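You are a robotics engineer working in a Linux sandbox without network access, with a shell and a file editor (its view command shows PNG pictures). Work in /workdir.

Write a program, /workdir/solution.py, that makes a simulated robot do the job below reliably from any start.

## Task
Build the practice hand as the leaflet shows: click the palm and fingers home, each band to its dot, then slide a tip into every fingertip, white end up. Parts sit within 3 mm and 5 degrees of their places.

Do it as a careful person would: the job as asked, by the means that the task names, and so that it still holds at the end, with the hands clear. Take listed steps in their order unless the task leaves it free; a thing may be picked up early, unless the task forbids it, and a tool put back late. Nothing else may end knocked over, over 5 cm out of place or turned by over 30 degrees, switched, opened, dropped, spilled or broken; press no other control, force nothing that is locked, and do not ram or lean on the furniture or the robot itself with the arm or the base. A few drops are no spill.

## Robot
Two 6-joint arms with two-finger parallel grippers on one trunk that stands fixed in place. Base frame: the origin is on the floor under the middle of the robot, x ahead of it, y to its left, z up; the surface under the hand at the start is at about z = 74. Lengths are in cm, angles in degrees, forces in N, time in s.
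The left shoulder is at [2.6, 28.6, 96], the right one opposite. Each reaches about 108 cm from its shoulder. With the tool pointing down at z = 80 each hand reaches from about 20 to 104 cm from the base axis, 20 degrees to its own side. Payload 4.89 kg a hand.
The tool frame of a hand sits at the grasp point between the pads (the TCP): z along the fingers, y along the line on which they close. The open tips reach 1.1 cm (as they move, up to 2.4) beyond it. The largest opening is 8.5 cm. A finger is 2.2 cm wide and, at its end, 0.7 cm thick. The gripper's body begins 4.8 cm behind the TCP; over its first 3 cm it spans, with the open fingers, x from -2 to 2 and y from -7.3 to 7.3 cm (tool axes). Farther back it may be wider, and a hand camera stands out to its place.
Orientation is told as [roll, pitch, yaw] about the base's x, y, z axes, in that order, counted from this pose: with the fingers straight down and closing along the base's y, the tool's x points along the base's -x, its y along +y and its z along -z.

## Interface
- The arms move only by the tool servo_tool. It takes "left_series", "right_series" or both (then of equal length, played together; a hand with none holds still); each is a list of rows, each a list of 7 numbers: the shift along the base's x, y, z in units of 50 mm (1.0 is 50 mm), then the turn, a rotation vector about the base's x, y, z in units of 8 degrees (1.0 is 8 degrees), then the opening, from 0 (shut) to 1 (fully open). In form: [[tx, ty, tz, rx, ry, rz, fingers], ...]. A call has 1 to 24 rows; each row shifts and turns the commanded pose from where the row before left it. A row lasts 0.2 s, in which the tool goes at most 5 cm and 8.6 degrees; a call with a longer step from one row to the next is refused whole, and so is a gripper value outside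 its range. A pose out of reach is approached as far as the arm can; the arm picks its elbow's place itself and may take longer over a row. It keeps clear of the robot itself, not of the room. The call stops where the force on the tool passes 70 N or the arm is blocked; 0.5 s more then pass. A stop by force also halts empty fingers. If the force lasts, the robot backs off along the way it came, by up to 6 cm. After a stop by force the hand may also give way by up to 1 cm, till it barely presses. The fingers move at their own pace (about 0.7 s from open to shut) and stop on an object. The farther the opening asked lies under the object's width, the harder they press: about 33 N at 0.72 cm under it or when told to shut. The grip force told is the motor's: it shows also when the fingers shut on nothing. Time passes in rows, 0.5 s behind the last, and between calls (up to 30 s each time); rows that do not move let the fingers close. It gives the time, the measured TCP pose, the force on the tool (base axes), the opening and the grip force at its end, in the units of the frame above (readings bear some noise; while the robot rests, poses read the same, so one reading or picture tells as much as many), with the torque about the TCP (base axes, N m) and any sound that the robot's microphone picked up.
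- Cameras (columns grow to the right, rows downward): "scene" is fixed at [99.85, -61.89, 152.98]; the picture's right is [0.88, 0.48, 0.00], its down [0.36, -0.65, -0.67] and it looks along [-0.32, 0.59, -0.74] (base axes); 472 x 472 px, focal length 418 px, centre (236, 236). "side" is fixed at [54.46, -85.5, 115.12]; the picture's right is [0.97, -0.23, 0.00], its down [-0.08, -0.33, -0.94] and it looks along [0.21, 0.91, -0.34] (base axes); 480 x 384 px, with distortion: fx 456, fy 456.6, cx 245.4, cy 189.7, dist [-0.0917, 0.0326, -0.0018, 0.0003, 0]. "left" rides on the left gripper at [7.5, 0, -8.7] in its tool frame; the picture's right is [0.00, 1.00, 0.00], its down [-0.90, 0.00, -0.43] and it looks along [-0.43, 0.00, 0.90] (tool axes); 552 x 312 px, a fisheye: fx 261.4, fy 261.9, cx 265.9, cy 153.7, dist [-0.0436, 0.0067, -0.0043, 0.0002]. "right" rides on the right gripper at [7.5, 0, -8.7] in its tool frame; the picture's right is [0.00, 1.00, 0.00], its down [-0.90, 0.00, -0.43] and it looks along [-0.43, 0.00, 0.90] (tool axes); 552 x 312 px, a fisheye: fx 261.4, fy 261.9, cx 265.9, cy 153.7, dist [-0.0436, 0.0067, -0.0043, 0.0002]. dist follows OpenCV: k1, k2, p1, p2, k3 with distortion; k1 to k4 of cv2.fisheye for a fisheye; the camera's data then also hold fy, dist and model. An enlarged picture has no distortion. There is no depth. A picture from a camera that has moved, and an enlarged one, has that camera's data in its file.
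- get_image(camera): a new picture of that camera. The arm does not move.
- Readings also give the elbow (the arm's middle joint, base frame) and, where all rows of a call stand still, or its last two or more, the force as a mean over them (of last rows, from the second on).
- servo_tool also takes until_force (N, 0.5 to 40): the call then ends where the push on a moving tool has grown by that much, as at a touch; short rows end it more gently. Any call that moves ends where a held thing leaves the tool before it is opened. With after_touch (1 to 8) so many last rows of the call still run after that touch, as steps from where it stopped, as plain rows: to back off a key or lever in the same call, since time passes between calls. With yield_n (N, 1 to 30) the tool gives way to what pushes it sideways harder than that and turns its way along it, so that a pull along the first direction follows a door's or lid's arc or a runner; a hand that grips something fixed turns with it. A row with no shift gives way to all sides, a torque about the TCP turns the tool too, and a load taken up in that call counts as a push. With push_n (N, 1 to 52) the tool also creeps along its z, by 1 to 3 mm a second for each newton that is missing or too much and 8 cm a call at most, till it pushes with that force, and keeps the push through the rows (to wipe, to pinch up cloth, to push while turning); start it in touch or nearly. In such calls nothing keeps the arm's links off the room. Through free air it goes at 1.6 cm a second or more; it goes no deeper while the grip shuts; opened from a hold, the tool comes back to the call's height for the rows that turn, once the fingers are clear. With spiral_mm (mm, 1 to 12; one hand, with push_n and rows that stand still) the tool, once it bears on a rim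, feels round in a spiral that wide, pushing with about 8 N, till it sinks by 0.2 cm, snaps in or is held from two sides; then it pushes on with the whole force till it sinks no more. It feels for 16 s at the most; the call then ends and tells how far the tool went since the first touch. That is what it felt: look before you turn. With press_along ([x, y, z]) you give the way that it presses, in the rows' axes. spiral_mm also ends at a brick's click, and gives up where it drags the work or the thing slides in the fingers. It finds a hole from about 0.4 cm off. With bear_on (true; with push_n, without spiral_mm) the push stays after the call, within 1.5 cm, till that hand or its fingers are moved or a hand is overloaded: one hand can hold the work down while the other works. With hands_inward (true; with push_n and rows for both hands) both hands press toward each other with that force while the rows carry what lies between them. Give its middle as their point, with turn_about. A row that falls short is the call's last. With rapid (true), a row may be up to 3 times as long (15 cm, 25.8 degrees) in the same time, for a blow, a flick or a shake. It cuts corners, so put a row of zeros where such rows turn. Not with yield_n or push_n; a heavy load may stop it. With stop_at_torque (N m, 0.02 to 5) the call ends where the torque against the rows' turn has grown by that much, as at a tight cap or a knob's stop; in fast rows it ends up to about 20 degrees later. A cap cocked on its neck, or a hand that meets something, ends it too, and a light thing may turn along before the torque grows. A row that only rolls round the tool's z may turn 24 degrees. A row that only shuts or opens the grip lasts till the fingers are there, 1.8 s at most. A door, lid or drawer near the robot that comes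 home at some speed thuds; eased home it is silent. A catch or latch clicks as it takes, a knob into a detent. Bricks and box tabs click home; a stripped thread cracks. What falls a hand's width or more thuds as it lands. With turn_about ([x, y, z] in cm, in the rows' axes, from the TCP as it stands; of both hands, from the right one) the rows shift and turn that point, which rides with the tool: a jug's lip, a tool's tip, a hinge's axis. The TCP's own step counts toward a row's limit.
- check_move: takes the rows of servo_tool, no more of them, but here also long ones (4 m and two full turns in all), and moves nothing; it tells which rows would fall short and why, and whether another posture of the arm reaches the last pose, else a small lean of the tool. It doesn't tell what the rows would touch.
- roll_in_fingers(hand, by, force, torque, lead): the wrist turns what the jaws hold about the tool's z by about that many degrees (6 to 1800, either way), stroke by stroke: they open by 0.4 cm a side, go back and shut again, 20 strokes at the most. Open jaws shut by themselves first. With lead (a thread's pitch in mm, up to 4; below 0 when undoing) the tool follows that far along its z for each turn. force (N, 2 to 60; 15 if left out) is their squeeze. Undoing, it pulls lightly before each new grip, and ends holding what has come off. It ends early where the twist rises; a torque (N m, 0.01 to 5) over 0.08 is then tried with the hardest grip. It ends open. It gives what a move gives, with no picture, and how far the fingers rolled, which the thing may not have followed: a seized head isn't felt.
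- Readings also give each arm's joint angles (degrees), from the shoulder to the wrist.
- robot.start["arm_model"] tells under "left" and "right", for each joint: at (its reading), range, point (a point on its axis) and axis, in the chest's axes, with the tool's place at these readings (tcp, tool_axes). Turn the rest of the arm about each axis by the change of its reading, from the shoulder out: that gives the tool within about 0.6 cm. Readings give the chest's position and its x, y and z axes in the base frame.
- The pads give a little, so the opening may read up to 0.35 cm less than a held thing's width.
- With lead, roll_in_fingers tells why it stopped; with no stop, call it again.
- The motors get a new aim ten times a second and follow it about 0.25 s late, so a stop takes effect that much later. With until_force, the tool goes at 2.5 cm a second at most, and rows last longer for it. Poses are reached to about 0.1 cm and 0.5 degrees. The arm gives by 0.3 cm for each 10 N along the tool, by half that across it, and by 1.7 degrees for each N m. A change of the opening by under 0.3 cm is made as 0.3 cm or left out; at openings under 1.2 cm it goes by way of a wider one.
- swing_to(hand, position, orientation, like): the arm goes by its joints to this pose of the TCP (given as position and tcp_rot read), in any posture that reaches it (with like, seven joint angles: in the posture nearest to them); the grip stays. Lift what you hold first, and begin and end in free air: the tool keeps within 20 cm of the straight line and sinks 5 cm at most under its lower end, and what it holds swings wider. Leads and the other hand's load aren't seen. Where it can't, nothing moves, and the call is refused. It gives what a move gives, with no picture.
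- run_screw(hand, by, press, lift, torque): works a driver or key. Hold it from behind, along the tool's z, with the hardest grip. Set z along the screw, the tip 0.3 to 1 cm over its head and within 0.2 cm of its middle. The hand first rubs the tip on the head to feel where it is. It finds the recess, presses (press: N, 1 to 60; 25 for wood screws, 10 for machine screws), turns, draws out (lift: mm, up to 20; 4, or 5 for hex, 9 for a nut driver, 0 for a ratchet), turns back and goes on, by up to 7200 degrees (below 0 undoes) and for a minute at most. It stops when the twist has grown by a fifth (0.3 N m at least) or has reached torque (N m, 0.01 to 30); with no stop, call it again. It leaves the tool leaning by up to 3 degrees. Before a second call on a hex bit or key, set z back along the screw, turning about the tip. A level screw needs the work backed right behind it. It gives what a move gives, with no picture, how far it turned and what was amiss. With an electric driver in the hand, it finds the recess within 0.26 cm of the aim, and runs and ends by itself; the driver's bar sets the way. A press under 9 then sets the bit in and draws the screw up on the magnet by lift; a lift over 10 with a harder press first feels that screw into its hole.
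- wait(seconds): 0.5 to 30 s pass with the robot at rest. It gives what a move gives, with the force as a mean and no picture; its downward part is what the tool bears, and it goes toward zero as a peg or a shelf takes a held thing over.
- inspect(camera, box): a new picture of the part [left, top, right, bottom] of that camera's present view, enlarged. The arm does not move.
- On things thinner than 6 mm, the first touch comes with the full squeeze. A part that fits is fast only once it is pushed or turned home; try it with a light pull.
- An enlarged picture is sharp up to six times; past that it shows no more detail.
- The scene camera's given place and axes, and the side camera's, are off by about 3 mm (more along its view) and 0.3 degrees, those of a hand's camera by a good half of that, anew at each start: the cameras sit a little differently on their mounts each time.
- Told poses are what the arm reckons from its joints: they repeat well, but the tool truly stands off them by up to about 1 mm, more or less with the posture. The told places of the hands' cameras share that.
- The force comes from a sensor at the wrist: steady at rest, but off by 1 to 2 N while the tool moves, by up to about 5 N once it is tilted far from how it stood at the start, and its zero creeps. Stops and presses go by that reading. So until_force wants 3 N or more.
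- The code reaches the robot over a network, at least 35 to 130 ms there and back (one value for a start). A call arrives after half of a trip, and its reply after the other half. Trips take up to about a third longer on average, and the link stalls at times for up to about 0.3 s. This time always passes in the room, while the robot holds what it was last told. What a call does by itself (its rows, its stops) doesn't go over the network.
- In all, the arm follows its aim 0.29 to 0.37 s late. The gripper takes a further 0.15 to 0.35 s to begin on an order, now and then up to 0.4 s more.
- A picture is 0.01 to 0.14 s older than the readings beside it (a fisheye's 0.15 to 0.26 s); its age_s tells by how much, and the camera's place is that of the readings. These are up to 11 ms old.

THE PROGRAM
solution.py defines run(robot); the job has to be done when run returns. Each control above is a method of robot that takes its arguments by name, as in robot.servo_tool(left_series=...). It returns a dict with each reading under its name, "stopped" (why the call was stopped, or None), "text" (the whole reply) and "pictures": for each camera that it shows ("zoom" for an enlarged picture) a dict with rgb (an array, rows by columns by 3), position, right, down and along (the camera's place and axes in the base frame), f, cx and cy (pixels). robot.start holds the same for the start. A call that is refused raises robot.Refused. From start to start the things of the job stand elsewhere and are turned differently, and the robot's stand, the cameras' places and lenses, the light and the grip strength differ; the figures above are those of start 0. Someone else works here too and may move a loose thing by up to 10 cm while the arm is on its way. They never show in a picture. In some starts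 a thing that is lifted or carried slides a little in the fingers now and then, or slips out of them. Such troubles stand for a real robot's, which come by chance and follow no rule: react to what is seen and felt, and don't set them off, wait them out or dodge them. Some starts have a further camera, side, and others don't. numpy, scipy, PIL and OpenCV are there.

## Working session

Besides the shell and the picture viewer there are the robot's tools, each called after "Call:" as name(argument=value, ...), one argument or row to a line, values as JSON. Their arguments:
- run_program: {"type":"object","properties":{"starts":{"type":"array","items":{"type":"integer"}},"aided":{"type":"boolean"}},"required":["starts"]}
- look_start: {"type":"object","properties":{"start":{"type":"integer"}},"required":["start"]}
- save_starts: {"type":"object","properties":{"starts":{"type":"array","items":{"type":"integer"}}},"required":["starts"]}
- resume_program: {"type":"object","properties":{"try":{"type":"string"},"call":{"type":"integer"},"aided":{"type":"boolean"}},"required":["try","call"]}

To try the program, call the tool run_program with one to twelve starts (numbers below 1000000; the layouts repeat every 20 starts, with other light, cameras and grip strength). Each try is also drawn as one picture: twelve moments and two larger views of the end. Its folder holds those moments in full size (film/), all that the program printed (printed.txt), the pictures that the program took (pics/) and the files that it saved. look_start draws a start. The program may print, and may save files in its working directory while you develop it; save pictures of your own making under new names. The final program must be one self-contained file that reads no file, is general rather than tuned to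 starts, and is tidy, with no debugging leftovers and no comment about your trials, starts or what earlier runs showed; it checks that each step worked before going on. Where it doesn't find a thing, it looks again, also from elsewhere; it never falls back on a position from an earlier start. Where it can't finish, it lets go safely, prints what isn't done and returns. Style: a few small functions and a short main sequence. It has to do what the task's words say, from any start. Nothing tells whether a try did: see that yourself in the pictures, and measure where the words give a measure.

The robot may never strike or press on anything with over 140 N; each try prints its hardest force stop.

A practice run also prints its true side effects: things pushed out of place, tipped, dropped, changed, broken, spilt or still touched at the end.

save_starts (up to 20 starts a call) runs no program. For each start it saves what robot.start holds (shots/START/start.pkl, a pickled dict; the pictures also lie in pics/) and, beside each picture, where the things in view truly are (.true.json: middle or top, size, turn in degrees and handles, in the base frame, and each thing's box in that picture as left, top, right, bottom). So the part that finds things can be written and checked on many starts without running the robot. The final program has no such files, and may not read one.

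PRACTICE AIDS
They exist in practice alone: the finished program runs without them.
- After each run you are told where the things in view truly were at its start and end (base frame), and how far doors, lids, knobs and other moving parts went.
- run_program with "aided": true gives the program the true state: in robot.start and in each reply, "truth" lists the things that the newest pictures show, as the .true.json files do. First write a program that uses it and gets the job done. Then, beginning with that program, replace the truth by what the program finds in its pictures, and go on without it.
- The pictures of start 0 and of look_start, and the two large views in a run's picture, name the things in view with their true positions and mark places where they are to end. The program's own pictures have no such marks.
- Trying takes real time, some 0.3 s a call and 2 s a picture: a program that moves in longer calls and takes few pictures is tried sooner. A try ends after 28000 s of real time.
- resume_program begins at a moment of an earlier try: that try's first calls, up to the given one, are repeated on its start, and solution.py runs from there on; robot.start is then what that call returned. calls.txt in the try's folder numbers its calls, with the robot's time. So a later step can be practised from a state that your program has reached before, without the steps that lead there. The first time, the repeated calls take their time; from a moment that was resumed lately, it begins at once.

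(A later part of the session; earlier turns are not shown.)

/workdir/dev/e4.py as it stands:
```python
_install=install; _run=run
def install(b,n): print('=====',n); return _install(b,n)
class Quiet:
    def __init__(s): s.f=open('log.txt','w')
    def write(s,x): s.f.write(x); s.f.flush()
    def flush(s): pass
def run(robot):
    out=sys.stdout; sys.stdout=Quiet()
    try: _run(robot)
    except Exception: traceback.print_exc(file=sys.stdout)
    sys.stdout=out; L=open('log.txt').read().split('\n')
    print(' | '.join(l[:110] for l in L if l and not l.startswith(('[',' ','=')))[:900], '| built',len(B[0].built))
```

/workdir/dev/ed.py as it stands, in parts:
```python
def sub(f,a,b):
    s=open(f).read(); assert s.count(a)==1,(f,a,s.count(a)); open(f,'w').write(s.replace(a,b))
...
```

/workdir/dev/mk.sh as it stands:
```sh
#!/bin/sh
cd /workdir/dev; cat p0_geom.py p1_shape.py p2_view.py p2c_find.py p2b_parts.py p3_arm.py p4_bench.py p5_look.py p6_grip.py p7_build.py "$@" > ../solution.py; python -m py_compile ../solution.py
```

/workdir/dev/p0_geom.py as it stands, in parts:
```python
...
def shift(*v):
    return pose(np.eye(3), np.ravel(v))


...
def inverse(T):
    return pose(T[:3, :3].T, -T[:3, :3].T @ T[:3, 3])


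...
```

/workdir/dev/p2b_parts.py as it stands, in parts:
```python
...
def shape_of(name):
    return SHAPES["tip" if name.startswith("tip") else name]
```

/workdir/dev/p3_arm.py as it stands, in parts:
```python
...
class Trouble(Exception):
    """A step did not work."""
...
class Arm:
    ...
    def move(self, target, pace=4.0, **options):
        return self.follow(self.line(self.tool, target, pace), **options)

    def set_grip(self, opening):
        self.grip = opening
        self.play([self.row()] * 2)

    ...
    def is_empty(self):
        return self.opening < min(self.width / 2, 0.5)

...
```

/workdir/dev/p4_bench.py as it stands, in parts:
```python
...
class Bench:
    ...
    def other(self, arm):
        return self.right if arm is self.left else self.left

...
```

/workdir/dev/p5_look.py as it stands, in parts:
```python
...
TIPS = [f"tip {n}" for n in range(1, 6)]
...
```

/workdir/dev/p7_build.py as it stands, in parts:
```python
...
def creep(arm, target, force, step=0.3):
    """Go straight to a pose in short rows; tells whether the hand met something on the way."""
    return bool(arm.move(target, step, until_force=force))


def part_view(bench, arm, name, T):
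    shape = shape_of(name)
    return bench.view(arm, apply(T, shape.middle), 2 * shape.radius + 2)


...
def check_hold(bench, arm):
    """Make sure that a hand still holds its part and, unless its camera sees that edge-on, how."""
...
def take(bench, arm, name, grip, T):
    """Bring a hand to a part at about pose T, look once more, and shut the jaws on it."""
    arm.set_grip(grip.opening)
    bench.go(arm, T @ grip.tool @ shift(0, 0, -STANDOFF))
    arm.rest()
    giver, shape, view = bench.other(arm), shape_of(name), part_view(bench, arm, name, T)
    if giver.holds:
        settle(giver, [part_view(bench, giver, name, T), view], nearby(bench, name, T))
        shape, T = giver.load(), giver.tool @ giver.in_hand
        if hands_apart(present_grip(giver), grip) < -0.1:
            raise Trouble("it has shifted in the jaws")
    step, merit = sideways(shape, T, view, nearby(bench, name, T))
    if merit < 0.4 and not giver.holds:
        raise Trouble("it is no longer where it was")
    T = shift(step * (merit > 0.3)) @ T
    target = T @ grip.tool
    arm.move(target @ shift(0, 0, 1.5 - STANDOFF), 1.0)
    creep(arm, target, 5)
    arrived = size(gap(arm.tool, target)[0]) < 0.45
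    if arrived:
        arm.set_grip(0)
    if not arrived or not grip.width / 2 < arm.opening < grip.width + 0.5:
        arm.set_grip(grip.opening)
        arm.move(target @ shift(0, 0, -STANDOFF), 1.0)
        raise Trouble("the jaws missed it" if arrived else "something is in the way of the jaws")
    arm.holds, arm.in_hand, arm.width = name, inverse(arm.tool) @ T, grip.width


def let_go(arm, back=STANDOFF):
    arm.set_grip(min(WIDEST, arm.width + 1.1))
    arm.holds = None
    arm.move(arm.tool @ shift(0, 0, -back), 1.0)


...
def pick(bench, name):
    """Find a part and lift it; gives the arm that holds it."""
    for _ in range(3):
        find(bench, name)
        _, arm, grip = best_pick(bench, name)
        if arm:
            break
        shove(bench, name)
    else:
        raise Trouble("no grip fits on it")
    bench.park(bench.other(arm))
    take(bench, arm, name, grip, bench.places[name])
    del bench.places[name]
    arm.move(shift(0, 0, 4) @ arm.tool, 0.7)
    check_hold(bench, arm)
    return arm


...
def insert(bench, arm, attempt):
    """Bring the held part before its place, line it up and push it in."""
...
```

```bash
cd /workdir/dev; cat ed.py; cat > /tmp/e.py <<'EOF'
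import sys; sys.path.insert(0,'/workdir/dev')
from ed import *
sub('p3_arm.py','return self.opening < min(self.width / 2, 0.5)','return self.opening < self.grip + min((self.width - self.grip) / 2, 0.5)')
sub('p7_build.py','''    if arrived:
        arm.set_grip(0)
    if not arrived or not grip.width / 2 < arm.opening < grip.width + 0.5:
''','''    if arrived:
        arm.set_grip(grip.width - 0.27 if name in TIPS and grip.width > 1 else 0)  # a hard squeeze on its edges flicks a tip away
    if not arrived or not (grip.width + arm.grip) / 2 < arm.opening < grip.width + 0.5:
''')
sub('p7_build.py','''    """Bring a hand to a part at about pose T, look once more, and shut the jaws on it."""''','''    """Bring a hand to a part at about pose T, look once more, and shut the jaws on it. Gives the force on the empty hand."""''')
sub('p7_build.py','''    giver, shape, view = bench.other(arm), shape_of(name), part_view(bench, arm, name, T)
''','''    unloaded, giver, shape, view = arm.force, bench.other(arm), shape_of(name), part_view(bench, arm, name, T)
''')
sub('p7_build.py','''    arm.holds, arm.in_hand, arm.width = name, inverse(arm.tool) @ T, grip.width
''','''    arm.holds, arm.in_hand, arm.width = name, inverse(arm.tool) @ T, grip.width
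    return unloaded
''')
sub('p7_build.py','''    take(bench, arm, name, grip, bench.places[name])
    del bench.places[name]
    arm.move(shift(0, 0, 4) @ arm.tool, 0.7)
    check_hold(bench, arm)
    return arm
''','''    unloaded = take(bench, arm, name, grip, bench.places[name])
    T, low = bench.places.pop(name), arm.tool
    arm.move(shift(0, 0, 4) @ low, 0.7)
    check_hold(bench, arm)
    if name in TIPS and unloaded[2] - arm.force[2] > 0.9:
        creep(arm, low, 4)
        let_go(arm)
        bench.places[name] = T
        raise Trouble("its board comes up with it")
    return arm
''')
EOF
python /tmp/e.py; sed -i 's/^    if name in TIPS and unloaded\[2\]/    print("  weight", name, unloaded - arm.force)\n&/' p7_build.py; ./mk.sh dbg.py e4.py; grep -n "weight" p7_build.py
```

```text
def sub(f,a,b):
    s=open(f).read(); assert s.count(a)==1,(f,a,s.count(a)); open(f,'w').write(s.replace(a,b))
def between(f,a,b,new):
    s=open(f).read(); i=s.index(a); j=s.index(b,i+1) if b else len(s); open(f,'w').write(s[:i]+new+s[j:])
39:    """The likeliest poses of a held part that has slid in the jaws or swung there, mostly as its weight turns it."""
147:    print("  weight", name, unloaded - arm.force)
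```

Call:
run_program(
  starts=[100,101,104,107,111,113,115,119],
)

```text
start 100: the program ran to its end; ended at 1486 s after 718 calls; force stops 0; side effects: none; picture: runs/032_start100/film.png
truly, at the start (base frame, cm): hand stand middle [78.3, -1.0, 77.1], turned -90.0 degrees; gold wrist cuff middle [80.9, 37.3, 75.9], turned -129.0 degrees; long french tip middle [79.6, -19.1, 77.0], turned -90.0 degrees; long french tip middle [79.6, -24.1, 77.0], turned -90.0 degrees; long french tip middle [79.7, -29.1, 77.0], turned -90.0 degrees; long french tip middle [79.7, -34.1, 77.0], turned -90.0 degrees; long french tip middle [79.5, -39.1, 77.0], turned -90.0 degrees; practice palm middle [83.4, 23.3, 76.5], turned -31.0 degrees; practice thumb middle [57.2, 30.7, 75.0], turned 13.0 degrees; index finger middle [67.8, 17.7, 79.4], turned -89.0 degrees; middle finger middle [67.7, 22.7, 79.8], turned -89.0 degrees; ring finger middle [67.4, 37.6, 79.5], turned -89.0 degrees; little finger middle [67.6, 27.7, 78.7], turned -89.0 degrees; left practice hand parts board middle [73.1, 27.8, 75.3], turned -89.0 degrees; right practice hand parts board middle [79.6, -29.1, 75.1], turned -90.0 degrees
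truly, at the end (base frame, cm): hand stand middle [78.3, -1.0, 77.1], turned -90.0 degrees; gold wrist cuff middle [78.3, -1.0, 76.7], turned -90.0 degrees; long french tip middle [77.9, 0.1, 95.5], turned -90.0 degrees; long french tip middle [78.0, -2.1, 94.9], turned -90.0 degrees; long french tip middle [78.0, -4.3, 93.3], turned -90.0 degrees; long french tip middle [78.0, 2.3, 94.7], turned -90.0 degrees; long french tip middle [78.0, 4.8, 88.5], turned -90.0 degrees; practice palm middle [78.3, 0.3, 82.7], turned -90.0 degrees; practice thumb middle [78.3, 4.8, 85.2], turned -90.0 degrees; index finger middle [78.3, 2.3, 90.6], turned -90.0 degrees; middle finger middle [78.3, 0.1, 91.0], turned -90.0 degrees; ring finger middle [78.3, -2.1, 90.7], turned -90.0 degrees; little finger middle [78.3, -4.3, 89.9], turned -90.0 degrees; left practice hand parts board middle [73.1, 27.8, 75.3], turned -89.0 degrees
tip 1: its board comes up with it | tip 2: its board comes up with it | tip 3: its board comes up with it | tip 5: its board comes up with it | tip 5: its board comes up with it | built 12

start 101: the program ran to its end; ended at 1421 s after 690 calls; force stops 0; side effects: none; picture: runs/032_start101/film.png
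truly, at the start (base frame, cm): hand stand middle [73.3, 9.0, 77.1], turned -90.0 degrees; gold wrist cuff middle [81.3, 33.6, 75.5], turned -116.0 degrees; long french tip middle [72.4, -10.8, 77.0], turned -86.0 degrees; long french tip middle [72.7, -15.8, 77.0], turned -86.0 degrees; long french tip middle [73.2, -20.8, 77.0], turned -86.0 degrees; long french tip middle [73.5, -25.8, 77.0], turned -86.0 degrees; long french tip middle [73.7, -30.8, 77.0], turned -86.0 degrees; practice palm middle [79.9, 48.1, 76.3], turned 44.0 degrees; practice thumb middle [61.3, 54.3, 75.0], turned 157.0 degrees; index finger middle [63.8, 28.2, 79.4], turned -90.0 degrees; middle finger middle [63.8, 33.2, 79.8], turned -90.0 degrees; ring finger middle [63.8, 48.2, 79.5], turned -90.0 degrees; little finger middle [63.8, 38.2, 78.7], turned -90.0 degrees; right practice hand parts board middle [73.1, -20.8, 75.1], turned -86.0 degrees; left practice hand parts board middle [69.3, 38.2, 75.3], turned -90.0 degrees
truly, at the end (base frame, cm): hand stand middle [73.3, 9.0, 77.1], turned -90.0 degrees; gold wrist cuff middle [73.3, 9.1, 76.7], turned -90.0 degrees; long french tip middle [73.0, 7.9, 94.9], turned -89.0 degrees; long french tip middle [73.0, 12.3, 94.7], turned -89.0 degrees; long french tip middle [73.0, 5.7, 93.3], turned -89.0 degrees; long french tip middle [73.0, 14.8, 88.5], turned -90.0 degrees; long french tip middle [73.0, 10.1, 95.5], turned -89.0 degrees; practice palm middle [73.3, 10.3, 82.7], turned -90.0 degrees; practice thumb middle [73.3, 14.8, 85.2], turned -91.0 degrees; index finger middle [73.3, 12.3, 90.6], turned -91.0 degrees; middle finger middle [73.3, 10.1, 91.0], turned -90.0 degrees; ring finger middle [73.3, 7.9, 90.7],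 turned -92.0 degrees; little finger middle [73.3, 5.7, 89.9], turned -90.0 degrees; left practice hand parts board middle [69.3, 38.1, 75.3], turned -90.0 degrees
palm: the left hand did not get to its place (stopped in row 14 (left hand): the held thing left the tool; the | tip 2: the right hand did not get to its place (stopped in row 16 (right hand): the held thing left the tool;  | tip 5: its board comes up with it | built 12

start 104: the program ran to its end; ended at 1118 s after 574 calls; force stops 0; side effects: none; picture: runs/032_start104/film.png
truly, at the start (base frame, cm): hand stand middle [68.3, 4.0, 77.1], turned -90.0 degrees; gold wrist cuff middle [75.7, 47.0, 75.1], turned 161.0 degrees; long french tip middle [63.8, -14.7, 77.0], turned -72.0 degrees; long french tip middle [65.4, -19.5, 77.0], turned -72.0 degrees; long french tip middle [67.1, -24.2, 77.0], turned -72.0 degrees; long french tip middle [68.6, -29.0, 77.0], turned -72.0 degrees; long french tip middle [70.0, -33.8, 77.0], turned -72.0 degrees; practice palm middle [69.1, 30.7, 79.7], turned -14.0 degrees; practice thumb middle [50.7, 29.4, 75.3], turned -134.0 degrees; index finger middle [56.9, 22.6, 79.4], turned -95.0 degrees; middle finger middle [57.3, 27.6, 79.8], turned -95.0 degrees; ring finger middle [58.6, 42.5, 79.5], turned -95.0 degrees; little finger middle [57.7, 32.6, 78.7], turned -95.0 degrees; right practice hand parts board middle [67.0, -24.2, 75.1], turned -72.0 degrees; left practice hand parts board middle [63.2, 32.1, 75.3], turned -95.0 degrees
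truly, at the end (base frame, cm): hand stand middle [68.3, 4.0, 77.1], turned -90.0 degrees; gold wrist cuff middle [68.3, 4.0, 76.7], turned -90.0 degrees; long french tip middle [68.0, 5.1, 95.5], turned -90.0 degrees; long french tip middle [68.0, 2.9, 94.9], turned -90.0 degrees; long french tip middle [68.0, 7.3, 94.7], turned -90.0 degrees; long french tip middle [68.0, 0.7, 93.3], turned -90.0 degrees; long french tip middle [68.0, 9.8, 88.5], turned -90.0 degrees; practice palm middle [68.3, 5.3, 82.7], turned -90.0 degrees; practice thumb middle [68.3, 9.8, 85.2], turned -90.0 degrees; index finger middle [68.3, 7.3, 90.6], turned -91.0 degrees; middle finger middle [68.3, 5.1, 91.0], turned -90.0 degrees; ring finger middle [68.3, 2.9, 90.7], turned -90.0 degrees; little finger middle [68.3, 0.7, 89.9], turned -90.0 degrees; left practice hand parts board middle [63.3, 32.1, 75.3], turned -95.0 degrees; right practice hand parts board middle [66.7, -24.3, 75.1], turned -71.0 degrees
tip 5: its board comes up with it | tip 3: its board comes up with it | built 12

start 107: the program ran to its end; ended at 1123 s after 541 calls; force stops 0; side effects: none; picture: runs/032_start107/film.png
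truly, at the start (base frame, cm): hand stand middle [73.3, 9.0, 77.1], turned -90.0 degrees; gold wrist cuff middle [77.7, 43.9, 75.9], turned 99.0 degrees; long french tip middle [64.1, -8.8, 77.0], turned -91.0 degrees; long french tip middle [64.0, -13.8, 77.0], turned -91.0 degrees; long french tip middle [64.1, -18.8, 77.0], turned -91.0 degrees; long french tip middle [64.0, -23.8, 77.0], turned -91.0 degrees; long french tip middle [63.8, -28.8, 77.0], turned -91.0 degrees; practice palm middle [79.6, 28.9, 76.4], turned -20.0 degrees; practice thumb middle [65.2, 54.6, 75.0], turned -38.0 degrees; index finger middle [63.7, 28.8, 79.4], turned -91.0 degrees; middle finger middle [63.9, 33.8, 79.8], turned -91.0 degrees; ring finger middle [64.2, 48.8, 79.5], turned -91.0 degrees; little finger middle [64.0, 38.8, 78.7], turned -91.0 degrees; left practice hand parts board middle [69.5, 38.7, 75.3], turned -91.0 degrees; right practice hand parts board middle [64.0, -18.8, 75.1], turned -91.0 degrees
truly, at the end (base frame, cm): hand stand middle [73.3, 9.0, 77.1], turned -90.0 degrees; gold wrist cuff middle [73.3, 9.0, 76.7], turned -90.0 degrees; long french tip middle [73.0, 10.1, 95.5], turned -90.0 degrees; long french tip middle [73.0, 8.0, 94.9], turned -90.0 degrees; long french tip middle [73.0, 12.3, 94.7], turned -90.0 degrees; long french tip middle [73.0, 5.8, 93.3], turned -90.0 degrees; long french tip middle [73.1, 14.8, 88.5], turned -90.0 degrees; practice palm middle [73.3, 10.3, 82.7], turned -91.0 degrees; practice thumb middle [73.3, 14.8, 85.2], turned -91.0 degrees; index finger middle [73.3, 12.3, 90.6], turned -90.0 degrees; middle finger middle [73.3, 10.1, 91.0], turned -90.0 degrees; ring finger middle [73.3, 7.9, 90.7], turned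 -90.0 degrees; little finger middle [73.3, 5.7, 89.9], turned -90.0 degrees; left practice hand parts board middle [69.5, 38.7, 75.3], turned -91.0 degrees; right practice hand parts board middle [63.8, -18.8, 75.1], turned -90.0 degrees
 | built 12

start 111: the program ran to its end; ended at 1623 s after 774 calls; force stops 0; side effects: none; picture: runs/032_start111/film.png
truly, at the start (base frame, cm): hand stand middle [58.3, -1.0, 77.1], turned -90.0 degrees; gold wrist cuff middle [61.5, 41.0, 75.9], turned 17.0 degrees; long french tip middle [58.5, -20.9, 77.0], turned -86.0 degrees; long french tip middle [58.8, -25.9, 77.0], turned -86.0 degrees; long french tip middle [59.3, -30.9, 77.0], turned -86.0 degrees; long french tip middle [59.7, -35.9, 77.0], turned -86.0 degrees; long french tip middle [59.9, -40.9, 77.0], turned -86.0 degrees; practice palm middle [61.9, 20.6, 76.5], turned -74.0 degrees; practice thumb middle [44.3, 40.0, 75.8], turned 75.0 degrees; index finger middle [48.8, 18.2, 79.4], turned -90.0 degrees; middle finger middle [48.8, 23.2, 79.8], turned -90.0 degrees; ring finger middle [48.8, 38.2, 79.5], turned -90.0 degrees; little finger middle [48.8, 28.2, 78.7], turned -90.0 degrees; right practice hand parts board middle [59.2, -30.9, 75.1], turned -86.0 degrees; left practice hand parts board middle [54.3, 28.2, 75.3], turned -90.0 degrees
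truly, at the end (base frame, cm): hand stand middle [58.3, -1.0, 77.1], turned -90.0 degrees; gold wrist cuff middle [58.3, -1.0, 76.7], turned -90.0 degrees; long french tip middle [58.0, -4.3, 93.3], turned -90.0 degrees; long french tip middle [58.0, 0.1, 95.5], turned -90.0 degrees; long french tip middle [58.0, -2.0, 94.9], turned -90.0 degrees; long french tip middle [58.0, 2.3, 94.7], turned -90.0 degrees; long french tip middle [58.0, 4.8, 88.5], turned -90.0 degrees; practice palm middle [58.3, 0.3, 82.7], turned -90.0 degrees; practice thumb middle [58.3, 4.8, 85.2], turned -90.0 degrees; index finger middle [58.3, 2.3, 90.6], turned -91.0 degrees; middle finger middle [58.3, 0.1, 91.0], turned -90.0 degrees; ring finger middle [58.3, -2.1, 90.7], turned -90.0 degrees; little finger middle [58.3, -4.3, 89.9], turned -90.0 degrees; left practice hand parts board middle [54.3, 28.2, 75.3], turned -90.0 degrees; right practice hand parts board middle [58.8, -31.0, 75.1], turned -87.0 degrees
thumb: it does not sit in the jaws as it should | thumb: it does not sit in the jaws as it should | thumb: it does not sit in the jaws as it should | tip 2: its board comes up with it | tip 2: its board comes up with it | tip 4: its board comes up with it | tip 4: it has slipped out | built 12

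start 113: the program ran to its end; ended at 1633 s after 795 calls; force stops 0; side effects: none; picture: runs/032_start113/film.png
truly, at the start (base frame, cm): hand stand middle [73.3, -1.0, 77.1], turned -90.0 degrees; gold wrist cuff middle [72.3, 44.0, 75.1], turned 2.0 degrees; long french tip middle [75.0, -21.0, 77.0], turned -102.0 degrees; long french tip middle [73.9, -25.9, 77.0], turned -102.0 degrees; long french tip middle [73.1, -30.8, 77.0], turned -102.0 degrees; long french tip middle [72.1, -35.7, 77.0], turned -102.0 degrees; long french tip middle [70.9, -40.6, 77.0], turned -102.0 degrees; practice palm middle [77.6, 25.4, 79.7], turned -26.0 degrees; practice thumb middle [60.1, 26.1, 75.8], turned -82.0 degrees; index finger middle [63.8, 18.2, 79.4], turned -90.0 degrees; middle finger middle [63.8, 23.2, 79.8], turned -90.0 degrees; ring finger middle [63.8, 38.2, 79.5], turned -90.0 degrees; little finger middle [63.8, 28.2, 78.7], turned -90.0 degrees; left practice hand parts board middle [69.3, 28.2, 75.3], turned -90.0 degrees; right practice hand parts board middle [73.0, -30.8, 75.1], turned -102.0 degrees
truly, at the end (base frame, cm): hand stand middle [73.3, -1.0, 77.1], turned -90.0 degrees; gold wrist cuff middle [73.3, -1.0, 76.7], turned -90.0 degrees; long french tip middle [72.9, 0.1, 95.5], turned -89.0 degrees; long french tip middle [73.0, -2.0, 94.9], turned -89.0 degrees; long french tip middle [73.0, 2.4, 94.7], turned -89.0 degrees; long french tip middle [73.0, -4.3, 93.3], turned -90.0 degrees; long french tip middle [73.0, 4.8, 88.5], turned -90.0 degrees; practice palm middle [73.3, 0.3, 82.7], turned -90.0 degrees; practice thumb middle [73.3, 4.8, 85.2], turned -90.0 degrees; index finger middle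 [73.3, 2.3, 90.6], turned -90.0 degrees; middle finger middle [73.3, 0.1, 91.0], turned -90.0 degrees; ring finger middle [73.3, -2.1, 90.7], turned -90.0 degrees; little finger middle [73.3, -4.3, 89.9], turned -90.0 degrees; left practice hand parts board middle [69.3, 28.2, 75.3], turned -90.0 degrees; right practice hand parts board middle [73.5, -30.9, 75.1], turned -101.0 degrees
cuff: it is no longer where it was | tip 2: its board comes up with it | tip 2: its board comes up with it | tip 2: its board comes up with it | tip 2: its board comes up with it | tip 5: its board comes up with it | tip 5: its board comes up with it | tip 1: its board comes up with it | tip 3: its board comes up with it | built 12

start 115: the program ran to its end; ended at 1194 s after 595 calls; force stops 0; side effects: none; picture: runs/032_start115/film.png
truly, at the start (base frame, cm): hand stand middle [73.3, -1.0, 77.1], turned -90.0 degrees; gold wrist cuff middle [76.2, 44.6, 75.1], turned -116.0 degrees; long french tip middle [61.7, -20.0, 77.0], turned -84.0 degrees; long french tip middle [62.2, -25.0, 77.0], turned -84.0 degrees; long french tip middle [62.8, -29.9, 77.0], turned -84.0 degrees; long french tip middle [63.3, -34.9, 77.0], turned -84.0 degrees; long french tip middle [63.7, -39.9, 77.0], turned -84.0 degrees; practice palm middle [74.8, 19.5, 76.5], turned -101.0 degrees; practice thumb middle [52.5, 21.5, 75.0], turned -23.0 degrees; index finger middle [63.8, 18.2, 79.4], turned -90.0 degrees; middle finger middle [63.8, 23.2, 79.8], turned -90.0 degrees; ring finger middle [63.8, 38.2, 79.5], turned -90.0 degrees; little finger middle [63.8, 28.2, 78.7], turned -90.0 degrees; right practice hand parts board middle [62.8, -29.9, 75.1], turned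 -84.0 degrees; left practice hand parts board middle [69.3, 28.2, 75.3], turned -90.0 degrees
truly, at the end (base frame, cm): hand stand middle [73.3, -1.0, 77.1], turned -90.0 degrees; gold wrist cuff middle [73.3, -1.0, 76.7], turned -90.0 degrees; long french tip middle [73.0, 0.1, 95.5], turned -90.0 degrees; long french tip middle [73.0, -2.1, 94.9], turned -90.0 degrees; long french tip middle [73.0, 2.3, 94.7], turned -90.0 degrees; long french tip middle [73.0, -4.3, 93.3], turned -90.0 degrees; long french tip middle [73.0, 4.8, 88.5], turned -90.0 degrees; practice palm middle [73.3, 0.3, 82.7], turned -90.0 degrees; practice thumb middle [73.3, 4.8, 85.2], turned -90.0 degrees; index finger middle [73.3, 2.3, 90.6], turned -91.0 degrees; middle finger middle [73.3, 0.1, 91.0], turned -90.0 degrees; ring finger middle [73.3, -2.1, 90.7], turned -90.0 degrees; little finger middle [73.3, -4.3, 89.9], turned -90.0 degrees; right practice hand parts board middle [62.7, -29.9, 75.1], turned -84.0 degrees; left practice hand parts board middle [69.3, 28.2, 75.3], turned -90.0 degrees
tip 3: its board comes up with it | tip 3: its board comes up with it | built 12

start 119: the program ran to its end; ended at 1140 s after 561 calls; force stops 0; side effects: none; picture: runs/032_start119/film.png
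truly, at the start (base frame, cm): hand stand middle [68.3, -1.0, 77.1], turned -90.0 degrees; gold wrist cuff middle [74.0, 43.7, 75.5], turned -74.0 degrees; long french tip middle [57.5, -20.0, 77.0], turned -67.0 degrees; long french tip middle [59.4, -24.6, 77.0], turned -67.0 degrees; long french tip middle [61.5, -29.2, 77.0], turned -67.0 degrees; long french tip middle [63.4, -33.8, 77.0], turned -67.0 degrees; long french tip middle [65.2, -38.5, 77.0], turned -67.0 degrees; practice palm middle [76.4, 27.6, 76.1], turned -158.0 degrees; practice thumb middle [51.2, 24.8, 75.3], turned -114.0 degrees; index finger middle [58.8, 18.2, 79.4], turned -90.0 degrees; middle finger middle [58.8, 23.2, 79.8], turned -90.0 degrees; ring finger middle [58.8, 38.2, 79.5], turned -90.0 degrees; little finger middle [58.8, 28.2, 78.7], turned -90.0 degrees; left practice hand parts board middle [64.3, 28.2, 75.3], turned -90.0 degrees; right practice hand parts board middle [61.4, -29.2, 75.1], turned -67.0 degrees
truly, at the end (base frame, cm): hand stand middle [68.3, -1.0, 77.1], turned -90.0 degrees; gold wrist cuff middle [68.3, -0.9, 76.7], turned -90.0 degrees; long french tip middle [68.0, 0.1, 95.5], turned -90.0 degrees; long french tip middle [68.0, -2.1, 94.9], turned -90.0 degrees; long french tip middle [68.0, 2.3, 94.7], turned -90.0 degrees; long french tip middle [68.0, -4.2, 93.3], turned -90.0 degrees; long french tip middle [68.0, 4.9, 88.5], turned -89.0 degrees; practice palm middle [68.3, 0.3, 82.7], turned -90.0 degrees; practice thumb middle [68.3, 4.8, 85.2], turned -90.0 degrees; index finger middle [68.3, 2.3, 90.6], turned -90.0 degrees; middle finger middle [68.3, 0.1, 91.0], turned -90.0 degrees; ring finger middle [68.3, -2.1, 90.7],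 turned -92.0 degrees; little finger middle [68.3, -4.3, 89.9], turned -90.0 degrees; right practice hand parts board middle [61.5, -29.2, 75.1], turned -67.0 degrees; left practice hand parts board middle [64.3, 28.2, 75.3], turned -90.0 degrees
thumb: the right hand did not get to its place (it fell short) | built 12
```

```bash
cd /workdir/runs; for d in 032_*; do echo "== $d"; grep "weight" $d/log.txt | sed 's/  weight //' | tr -s ' ' | tr '\n' ';'; echo; done; grep -n -B8 -A3 "board comes" 032_start113/log.txt | cut -c1-210 | head -50
```

```text
== 032_start100
cuff [0.2 0.1 0.8];palm [0.1 0. 2.9];thumb [0.2 0.3 1.4];index [0.1 0.1 0.9];middle [-0.2 0.1 1.2];ring [-0.2 0.1 1.2];little [-0.2 -0.4 0.9];tip 1 [-0.1 -0.3 2.1];tip 1 [0.7 0.8 0. ];tip 2 [-0.6 0.1 1.2];tip 2 [ 0.4 -0.1 0.7];tip 4 [-0.5 0.1 0.9];tip 3 [ 0.9 -1. 1.2];tip 3 [ 1. -1.3 0.8];tip 5 [0.6 0.6 1. ];tip 5 [ 0.6 -0.7 0.9];tip 5 [0.7 0.2 0.6];
== 032_start101
cuff [-0.3 0. 0.7];palm [0.3 0.3 1.8];palm [0.6 0.3 2.2];thumb [-0.6 0. 0.8];index [ 0.2 -0.5 0.6];middle [-0.6 0. 0.3];ring [ 0. -0.4 0.3];little [ 0.3 -0.1 0.8];tip 2 [-0.3 -0.2 0.2];tip 2 [-0.7 0. 0.8];tip 1 [-0.3 -0.2 -0.3];tip 4 [-0.9 0.4 0.3];tip 3 [ 0.1 -0.2 0.9];tip 5 [-1. 0.7 1. ];tip 5 [ 0.6 -0.8 0.4];
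== 032_start104
cuff [-0.2 -0.4 1.2];palm [-0.2 0.4 1.4];thumb [-0.5 0. 0.5];index [ 0.5 -0.2 0. ];middle [-0.1 1. 1.4];ring [ 0.3 -0.7 1.2];little [ 0.1 -0.1 1.7];tip 5 [-0.3 0.2 1. ];tip 5 [-0.7 0. 0.3];tip 3 [-0.5 0.5 1. ];tip 3 [ 0.4 -0.5 0.6];tip 1 [0.4 0. 0.5];tip 2 [ 0. -0.5 0.3];tip 4 [-0.3 -0.3 0.6];
== 032_start107
cuff [0.4 0.8 1.3];palm [-0.3 -0.1 2.4];thumb [ 0.5 1.2 -0.1];index [-0.2 0.5 1.2];middle [-0.3 0.6 -0.6];ring [-0.2 -0.6 0. ];little [ 0.5 -1.1 0.7];tip 5 [ 0.2 -0.1 0.8];tip 2 [ 0.4 -0.1 0.6];tip 1 [ 0. -0.1 0.7];tip 3 [0.2 0.1 0.5];tip 4 [0.1 0.4 0.5];
== 032_start111
cuff [-0.5 0.7 0.5];palm [ 0.4 -0.1 2. ];thumb [-1.1 -0.4 1.9];thumb [0.9 0.2 1.9];index [ 0.5 -0.8 1.1];middle [-0.5 0.6 0.5];ring [-0.1 -0.2 0.9];little [-0.3 -0.4 1. ];tip 5 [ 0. -0.3 0.4];tip 2 [-0.1 0.2 1.4];tip 2 [-0.4 -0.1 1.2];tip 2 [0. 0. 0.9];tip 4 [-0.4 -0.6 1.5];tip 4 [-0.3 0. 0.9];tip 1 [-0.1 -0.1 0.5];tip 3 [0.7 0.1 0.7];
== 032_start113
cuff [-0.7 -0.6 1.3];palm [-0.3 -0.1 2.4];thumb [-0.3 -0.3 0.8];index [-0.3 0.2 0.3];middle [ 0.2 -0.4 1.1];ring [ 0.7 -0.7 1.3];little [ 0.1 -0.2 0.4];tip 2 [-0.5 0. 1.5];tip 2 [ 0.2 -0.1 1.2];tip 2 [0. 0.7 1.2];tip 2 [ 0.1 -0.5 1.3];tip 2 [-0.3 0. 0.3];tip 5 [-0.5 0.8 1. ];tip 5 [-0.5 0.8 1.4];tip 5 [ 0.4 -0.9 0.4];tip 1 [-0.8 -0.2 1.1];tip 1 [ 0.1 -0.3 0.2];tip 3 [0.3 0.5 1. ];tip 3 [0.7 0.7 0.2];tip 4 [-0.6 -0.1 -0.2];
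== 032_start115
cuff [-0.3 -0.4 0.2];palm [-0.5 -0.2 2. ];thumb [0.3 0. 0.6];index [0.1 0.3 0.8];middle [-0.3 0.3 0.7];ring [0.3 0. 0.6];little [ 0.1 -0.1 0.4];tip 3 [-0.2 -1.5 0.9];tip 3 [0.5 0. 1.5];tip 3 [0.8 0.4 0.7];tip 5 [ 0.2 -0.4 0.3];tip 1 [-0.2 -0.2 0.9];tip 4 [ 0. 0.8 -0.1];tip 2 [0. 0.3 0. ];
== 032_start119
cuff [ 0.3 -0.4 1.5];palm [0. 0. 1.7];thumb [0.2 0.3 1. ];index [0.5 0.4 0. ];middle [0.4 0.2 0.8];ring [-0.5 0. 0.9];little [0.2 0.7 0.8];tip 3 [0.2 0.2 0.4];tip 5 [0. 0.5 0.4];tip 1 [-0.5 -0.1 0.3];tip 2 [-0.2 -0.4 0.1];tip 4 [-0.2 0.4 0.6];
170-[111] check_built merit 0.87 moved [ 0.01 -0.   -0.01] [-0.01 -0.15  0.32] []
171-===== tip 2
172-[112] pick/examine merit 0.73 moved [-0.03 -0.02  0.02] [-0.38 -0.93 -0.82] []
173-[113] pick/take/sideways merit 0.68 moved [-0.03 -0.05  0.05] [-0. -0. -0.] []
174-  t841 pick/take/creep right 12 {'until_force': 5} went [-0.05 -0.6  -3.31] at [ 70.91 -40.03  80.13] F [ 0.2 -0.3  0.6] open 1.29 0.0 
175-  t842 pick/take right 2 {} went [-0.01  0.    0.  ] at [ 70.9  -40.03  80.13] F [ 0.2 -0.6  0.5] open 0.21 32.4 
176-  weight tip 2 [-0.5  0.   1.5]
177-  t849 pick/creep right 14 {'until_force': 4} went [-0.01 -0.01 -3.89] at [ 70.89 -40.03  80.17] F [-0.2 -0.2 -0.3] open 0.21 32.8 
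178:tip 2: its board comes up with it
179-[114] recover/follow_stand merit 0.71 moved [0.04 0.   0.01] [ 0.   -0.   -0.25] []
180-[115] pick/examine merit 0.73 moved [ 0.05 -0.04  0.09] [-0.07  0.23 -0.77] []
181-[116] pick/take/sideways merit 0.65 moved [ 0.01 -0.03  0.06] [0. 0. 0.] []
182-  t892 pick/take/creep right 12 {'until_force': 5} went [-0.17 -0.62 -3.34] at [ 70.93 -40.07  80.1 ] F [ 0.6 -0.9  0.3] open 1.29 0.0 
183-  t893 pick/take right 2 {} went [0.01 0.02 0.  ] at [ 70.94 -40.05  80.1 ] F [ 0.2 -1.1  0.5] open 0.21 32.4 
184-  weight tip 2 [ 0.2 -0.1  1.2]
185-  t900 pick/creep right 14 {'until_force': 4} went [-0.02 -0.01 -4.08] at [ 70.93 -40.09  80.08] F [ 0.1 -0.8  0.5] open 0.21 32.3 
186:tip 2: its board comes up with it
187-[117] recover/follow_stand merit 0.72 moved [ 0.06 -0.01  0.  ] [-0.  -0.  -0.2] []
188-[118] pick/examine merit 0.74 moved [ 0.09 -0.02  0.05] [ 0.26  0.97 -1.37] []
189-[119] pick/take/sideways merit 0.67 moved [ 0.03 -0.03  0.07] [ 0. -0. -0.] []
190-  t943 pick/take/creep right 12 {'until_force': 5} went [-0.14 -0.58 -3.44] at [ 71.02 -40.15  80.05] F [-0.2 -0.4  0.4] open 1.29 0.0 
191-  t945 pick/take right 2 {} went [0.01 0.   0.  ] at [ 71.03 -40.15  80.05] F [ 0.7 -0.5  0.5] open 0.21 32.9 
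192-  weight tip 2 [0.  0.7 1.2]
193-  t952 pick/creep right 14 {'until_force': 4} went [-0.02  0.02 -3.96] at [ 71.02 -40.16  80.06] F [-0.1 -0.5  0.1] open 0.21 32.7 
194:tip 2: its board comes up with it
195-[120] recover/follow_stand merit 0.72 moved [ 0.06 -0.   -0.01] [-0.   -0.   -0.19] []
196-[121] pick/examine merit 0.73 moved [-0.   -0.03  0.06] [ 0.13 -0.22 -0.32] []
197-[122] pick/take/sideways merit 0.61 moved [ 0.02 -0.03  0.03] [0. 0. 0.] []
198-  t995 pick/take/creep right 12 {'until_force': 5} went [-0.16 -0.64 -3.47] at [ 71.03 -40.15  80.  ] F [ 0.6 -0.6  0. ] open 1.29 0.0 
199-  t996 pick/take right 2 {} went [0. 0. 0.] at [ 71.03 -40.15  80.  ] F [ 0.1 -0.7  0.3] open 0.21 32.2 
200-  weight tip 2 [ 0.1 -0.5  1.3]
201-  t1003 pick/creep right 14 {'until_force': 4} went [ 0.01  0.04 -3.88] at [ 71.05 -40.1   80.1 ] F [ 0.  -1.  -0.2] open 0.21 32.5 
202:tip 2: its board comes up with it
203-[123] recover/follow_stand merit 0.72 moved [ 0.05  0.   -0.  ] [ 0.  -0.  -0.3] []
204-[124] pick/examine merit 0.73 moved [0.1  0.03 0.06] [0.37 2.58 0.18] []
205-[125] pick/take/sideways merit 0.67 moved [ 0.04 -0.04  0.02] [ 0.  0. -0.] []
--
222-[136] check_built merit 0.71 moved [ 0.02  0.02 -0.01] [-0.3  -0.31 -3.84] []
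223-===== tip 5
224-[137] pick/examine merit 0.74 moved [ 0.03 -0.08  0.01] [ 0.17  0.52 -0.13] []
225-[138] pick/take/sideways merit 0.62 moved [ 0.05 -0.    0.07] [0. 0. 0.] []
226-  t1124 pick/take/creep right 12 {'until_force': 5} went [ 0.04 -0.01 -3.49] at [ 72.   -36.08  80.1 ] F [ 0.2 -0.2  0.3] open 1.29 0.1 
227-  t1126 pick/take right 2 {} went [-0.01  0.   -0.01] at [ 71.99 -36.08  80.09] F [-0.7 -0.3  0.2] open 0.21 32.3 
228-  weight tip 5 [-0.5  0.8  1. ]
229-  t1133 pick/creep right 14 {'until_force': 4} went [ 0.07  0.01 -4.04] at [ 72.02 -36.08  80.07] F [-0.9  0.1  0.8] open 0.21 32.0 
230:tip 5: its board comes up with it
231-[139] recover/follow_stand merit 0.71 moved [0.05 0.   0.  ] [-0.   -0.   -0.23] []
232-[140] pick/examine merit 0.73 moved [ 0.11 -0.02  0.01] [-0.04  0.62 -1.21] []
233-[141] pick/take/sideways merit 0.66 moved [-0.03  0.01  0.02] [-0. -0. -0.] []
234-  t1180 pick/take/creep right 12 {'until_force': 5} went [-0.04 -0.2  -3.47] at [ 71.95 -36.23  80.09] F [-0.7 -0.1  0.2] open 1.29 0.0 
```

```bash
cd /workdir/runs; sed -n '/===== thumb/,/===== index/p' 032_start111/log.txt | cut -c1-190 | head -48; echo; sed -n '/===== tip 4/,/===== tip 1/p' 032_start111/log.txt | cut -c1-190 | sed -n '8,30p'; echo;  sed -n '/===== thumb/,/===== index/p' 032_start119/log.txt | cut -c1-190 | head -20
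```

```text
===== thumb
[35] pick/examine merit 0.87 moved [ 0.01  0.03 -0.03] [ 0.16 -0.29  0.11] []
[36] pick/take/sideways merit 0.86 moved [-0.1  -0.06  0.14] [-0.  0. -0.] []
  t381 pick/take/creep left 12 {'until_force': 5} went [ 1.33  0.87 -3.15] at [42.92 38.69 77.53] F [-1.  -0.1  1.3] open 3.52 0.1 
  t383 pick/take left 2 {} went [ 0.   -0.01 -0.01] at [42.92 38.68 77.52] F [-0.8  0.1  1.6] open 1.4 28.3 
[37] pick/check_hold/sideways merit 0.35 moved [-0.05 -0.1  -0.05] [-0. -0.  0.] [1.4]
  weight thumb [-1.1 -0.4  1.9]
[38] hand_over/check_hold/sideways merit 0.51 moved [ 0.06  0.11 -0.05] [-0.  0.  0.] [1.4]
[39] hand_over/take/settle merit 0.38 moved [ 0.11  0.13 -0.01] [-2.37  0.73  0.11] [1.4]
[40] hand_over/take/settle merit 0.40 moved [ 0.12 -0.08 -0.15] [ 3.39  2.77 -0.64] [1.4]
thumb: it does not sit in the jaws as it should
[41] recover/follow_stand merit 0.76 moved [ 0.02  0.02 -0.01] [ 0.   -0.    0.07] [1.4]
[42] hand_over/check_hold/sideways merit 0.48 moved [ 0.07  0.08 -0.07] [-0. -0. -0.] [1.4]
[43] hand_over/take/settle merit 0.23 moved [ 0.13  0.19 -0.05] [-2.37  2.88 -1.46] [1.4]
[44] hand_over/take/settle merit 0.23 moved [0.13 0.25 0.01] [-2.38  3.68 -2.08] [1.4]
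thumb: it does not sit in the jaws as it should
[45] recover/follow_stand merit 0.77 moved [ 0.01  0.03 -0.01] [ 0.   -0.    0.06] [1.4]
[46] hand_over/check_hold/sideways merit 0.49 moved [ 0.09  0.06 -0.09] [-0. -0. -0.] [1.4]
[47] hand_over/take/settle merit 0.25 moved [ 0.12  0.13 -0.05] [-2.31  4.12 -2.39] [1.4]
[48] hand_over/take/settle merit 0.26 moved [0.12 0.23 0.01] [-2.31  4.19 -2.39] [1.4]
thumb: it does not sit in the jaws as it should
  t543 recover/put_down/creep left 39 {'until_force': 4} went [ 0.05 -0.03 -5.79] at [45.24  4.85 78.35] F [-0.1  0.2  0.8] open 1.4 27.7 stopped in row 7 (left hand): FORCE's line, as far a
[49] recover/follow_stand merit 0.69 moved [0.03 0.01 0.  ] [ 0.   -0.   -0.05] []
[50] pick/examine merit 0.01 moved [ 0.08 -0.13  0.13] [  -2.16 -137.42  -63.69] []
[51] pick/examine merit 0.85 moved [-0.01 -0.01 -0.53] [ 0.56  0.08 -5.62] []
[52] pick/take/sideways merit 0.80 moved [0.01 0.09 0.12] [ 0.  0. -0.] []
  t610 pick/take/creep left 12 {'until_force': 5} went [ 0.02  0.1  -3.51] at [43.93  5.44 76.7 ] F [ 0.3 -0.4 -0.4] open 3.48 0.0 
  t612 pick/take left 2 {} went [ 0.    0.   -0.01] at [43.93  5.44 76.69] F [ 0.1 -0.4 -0.3] open 1.4 27.9 
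[53] pick/check_hold/sideways merit 0.82 moved [ 0.01 -0.07 -0.03] [ 0. -0.  0.] [1.4]
  weight thumb [0.9 0.2 1.9]
[54] hand_over/check_hold/sideways merit 0.60 moved [-0.   -0.06 -0.01] [0. 0. 0.] [1.4]
[55] hand_over/take/settle merit 0.55 moved [ 0.05  0.03 -0.01] [ 0.33 -1.74  1.95] [1.4]
[56] hand_over/take/settle merit 0.55 moved [ 0.05  0.03 -0.01] [ 0.33 -1.82  2.02] [1.4]
[57] hand_over/take/sideways merit 0.76 moved [0.04 0.02 0.  ] [-0. -0. -0.] [1.4]
  t645 hand_over/take/creep right 12 {'until_force': 5} went [-0.02  2.4  -2.59] at [50.58 -2.56 92.83] F [0.4 0.9 0.1] open 3.41 0.1 
  t647 hand_over/take right 2 {} went [0.   0.02 0.03] at [50.58 -2.54 92.86] F [0.5 2.7 1.5] open 1.79 27.8 
[58] hand_over/check_hold/sideways merit 0.85 moved [-0.1   0.03 -0.15] [-0.  0. -0.] [1.36]
[59] insert/measure/sideways merit 0.73 moved [-0.    0.04  0.09] [ 0. -0.  0.] [1.36]
[60] insert/measure/sideways merit 0.76 moved [ 0.02 -0.02  0.05] [0. 0. 0.] [1.36]
[61] insert/measure/settle merit 0.80 moved [-0.01 -0.01 -0.04] [-0.71 -0.1   0.04] [1.36]
[62] insert/measure/settle merit 0.81 moved [-0.01 -0.01 -0.04] [-0.72 -0.12 -0.02] [1.36]
  t691 insert/creep right 21 {'until_force': 4} went [ 6.1   0.07 -0.66] at [58.41  4.96 90.3 ] F [ 0.   0.4 -0.1] open 1.96 27.5 
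[63] insert/measure/sideways merit 0.79 moved [-0.01  0.03  0.04] [-0. -0.  0.] [1.96]
[64] insert/measure/sideways merit 0.70 moved [ 0.02 -0.01  0.05] [ 0. -0. -0.] [1.96]
[65] insert/measure/settle merit 0.87 moved [ 0.03 -0.02 -0.  ] [ 0.47  0.29 -0.7 ] [1.96]
[66] insert/measure/settle merit 0.87 moved [ 0.03 -0.02 -0.  ] [ 0.47  0.29 -0.71] [1.96]
  t697 insert right 17 {'until_force': 4} went [-0.1   0.02 -0.85] at [58.3   4.99 89.46] F [ 0.5 -0.5 -0.3] open 1.96 28.2 stopped in row 12 (right hand): FORCE's line, as far along as the 
  t700 insert/push right 8 {'push_n': 10, 'press_along': [0, 0, -1]} went [ 0.03  0.04 -0.99] at [58.33  5.03 88.47] F [-1.2 -1.8  8.5] open 1.96 27.5 

  weight tip 4 [-0.4 -0.6  1.5]
  t1346 pick/creep right 14 {'until_force': 4} went [ 0.04  0.   -4.07] at [ 59.02 -35.72  80.01] F [1.2 0.4 0.6] open 0.2 21.7 
tip 4: its board comes up with it
[171] recover/follow_stand merit 0.70 moved [ 0.04 -0.   -0.01] [ 0.   -0.   -0.12] []
[172] pick/examine merit 0.75 moved [-0.18 -0.01  0.17] [ 0.01  1.8  -0.23] []
[173] pick/take/sideways merit 0.63 moved [ 0.06 -0.03  0.09] [ 0.  0. -0.] []
  t1389 pick/take/creep right 12 {'until_force': 5} went [ 0.02 -0.02 -3.48] at [ 58.98 -35.77  80.06] F [0.7 0.5 0.1] open 1.27 0.1 
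  t1391 pick/take right 2 {} went [0.01 0.01 0.  ] at [ 58.99 -35.76  80.06] F [ 1.1  0.7 -0.1] open 0.2 21.3 
  t1393 pick right 7 {} went [-0.03  0.03  3.8 ] at [ 58.96 -35.73  83.86] F [-0.1  0.5 -0.8] open 0.0 22.3 stopped in row 7 (right hand): the held thing left the tool; the commanded pose is
tip 4: it has slipped out
[174] recover/follow_stand merit 0.70 moved [0.03 0.01 0.  ] [ 0.   -0.   -0.12] []
[175] pick/examine merit 0.77 moved [-0.14 -0.    0.05] [ 0.56  3.27 -0.62] []
[176] pick/take/sideways merit 0.58 moved [ 0.16 -0.05  0.02] [-0.  0. -0.] []
  t1448 pick/take/creep right 12 {'until_force': 5} went [ 0.14 -0.02 -3.27] at [ 59.23 -35.81  80.19] F [0.8 0.8 0.5] open 1.27 0.1 
  t1449 pick/take right 2 {} went [-0.01  0.   -0.01] at [ 59.22 -35.81  80.18] F [0.3 0.4 0.2] open 0.2 21.8 
  weight tip 4 [-0.3  0.   0.9]
[177] insert/measure/sideways merit 0.88 moved [ 0.03 -0.02 -0.01] [ 0. -0. -0.] [0.2]
[178] insert/measure/sideways merit 0.91 moved [ 0.08 -0.12 -0.02] [-0. -0. -0.] [0.2]
[179] insert/measure/settle merit 0.71 moved [-0.    0.2   0.14] [ 0.2  0.  -0. ] [0.2]
[180] insert/measure/settle merit 0.71 moved [ 0.   -0.06  0.02] [ 1.51  0.01 -0.  ] [0.2]
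  t1471 insert/creep right 20 {'until_force': 4} went [ 5.74 -0.03 -0.61] at [57.84  2.32 99.25] F [ 0.4  0.5 -0.4] open 0.2 21.8 
[181] insert/measure/sideways merit 0.86 moved [-0.01 -0.03 -0.04] [ 0. -0. -0.] [0.2]
[182] insert/measure/sideways merit 0.82 moved [ 0.08 -0.13 -0.04] [ 0.  0. -0.] [0.2]

===== thumb
[35] pick/examine merit 0.80 moved [-0.1  -0.21 -0.05] [131.48 -55.12  12.22] []
[36] pick/take/sideways merit 0.80 moved [-0.02  0.05  0.12] [0. 0. 0.] []
  t378 pick/take/creep left 12 {'until_force': 5} went [ 0.38 -0.15 -3.48] at [50.07 25.   76.91] F [0.4 0.4 1.1] open 3.52 0.3 
  t379 pick/take left 2 {} went [-0.02  0.    0.01] at [50.05 25.   76.92] F [-0.3  0.1  0.5] open 1.36 44.1 
[37] pick/check_hold/sideways merit 0.75 moved [ 0.03 -0.01 -0.03] [ 0.  0. -0.] [1.31]
  weight thumb [0.2 0.3 1. ]
[38] hand_over/check_hold/sideways merit 0.64 moved [-0.02  0.02  0.04] [0. 0. 0.] [1.31]
thumb: the right hand did not get to its place (it fell short)
[39] recover/follow_stand merit 0.69 moved [-0.    0.   -0.01] [ 0.   -0.   -0.11] [1.31]
[40] hand_over/check_hold/sideways merit 0.61 moved [-0.01 -0.    0.01] [0. 0. 0.] [1.31]
[41] hand_over/take/settle merit 0.59 moved [-0.02 -0.06 -0.01] [-0.02 -0.28  0.31] [1.31]
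[42] hand_over/take/settle merit 0.59 moved [-0.02  0.11 -0.02] [ 0.03 -0.67  0.66] [1.31]
[43] hand_over/take/sideways merit 0.63 moved [-0.06  0.   -0.05] [ 0. -0. -0.] [1.31]
  t465 hand_over/take/creep right 12 {'until_force': 5} went [ 0.17  2.35 -2.38] at [57.35 -2.77 87.82] F [-1.5 -1.4  1.1] open 3.39 0.0 
  t466 hand_over/take right 2 {} went [-0.01 -0.01  0.03] at [57.34 -2.78 87.85] F [-2.  -1.4  2.1] open 1.41 43.4 
[44] hand_over/check_hold/sideways merit 0.82 moved [-0.01  0.08 -0.09] [-0.  0. -0.] [1.31]
[45] insert/measure/sideways merit 0.65 moved [-0.08 -0.02  0.12] [ 0. -0.  0.] [1.31]
[46] insert/measure/sideways merit 0.77 moved [-0.01 -0.02  0.04] [-0.  0.  0.] [1.31]
[47] insert/measure/settle merit 0.83 moved [0.07 0.18 0.04] [-0.33 -0.1  -0.45] [1.31]
```

```bash
cd /workdir/dev; cat mont.py; r=../runs/032_start111; python mont.py /workdir/v/a.jpg 3 400 $r/v037_0.jpg $r/v039_0.jpg $r/v039_1.jpg $r/v043_0.jpg $r/v043_1.jpg $r/v055_0.jpg; grep -n "swing\|fell\|short" ../runs/032_start119/calls.txt | head -5; awk '$0~/ 4[0-2][0-9]\.[0-9]/' ../runs/032_start119/calls.txt | cut -c1-160 | head -20
```

```text
import sys, cv2, numpy as np
out, cols, size = sys.argv[1], int(sys.argv[2]), int(sys.argv[3])
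ims=[]
for f in sys.argv[4:]:
    i=cv2.imread(f); s=size/max(i.shape[:2]); i=cv2.resize(i,None,fx=s,fy=s,interpolation=cv2.INTER_AREA if s<1 else cv2.INTER_CUBIC)
    c=np.zeros((size,size,3),np.uint8); c[:i.shape[0],:i.shape[1]]=i[:size,:size]
    cv2.putText(c,f.split('/')[-1][:-4],(3,14),0,0.5,(0,255,255),1); ims.append(c)
while len(ims)%cols: ims.append(ims[0]*0)
cv2.imwrite(out,np.vstack([np.hstack(ims[i:i+cols]) for i in range(0,len(ims),cols)]))
183 400.1 s wait
184 400.1 s inspect
185 401.8 s servo_tool
186 406.9 s servo_tool
187 408.0 s wait
188 413.4 s servo_tool
189 419.0 s servo_tool
190 420.3 s servo_tool
191 423.2 s servo_tool
192 424.3 s wait
193 424.4 s inspect
194 427.9 s servo_tool
195 429.0 s wait
196 429.1 s inspect
```

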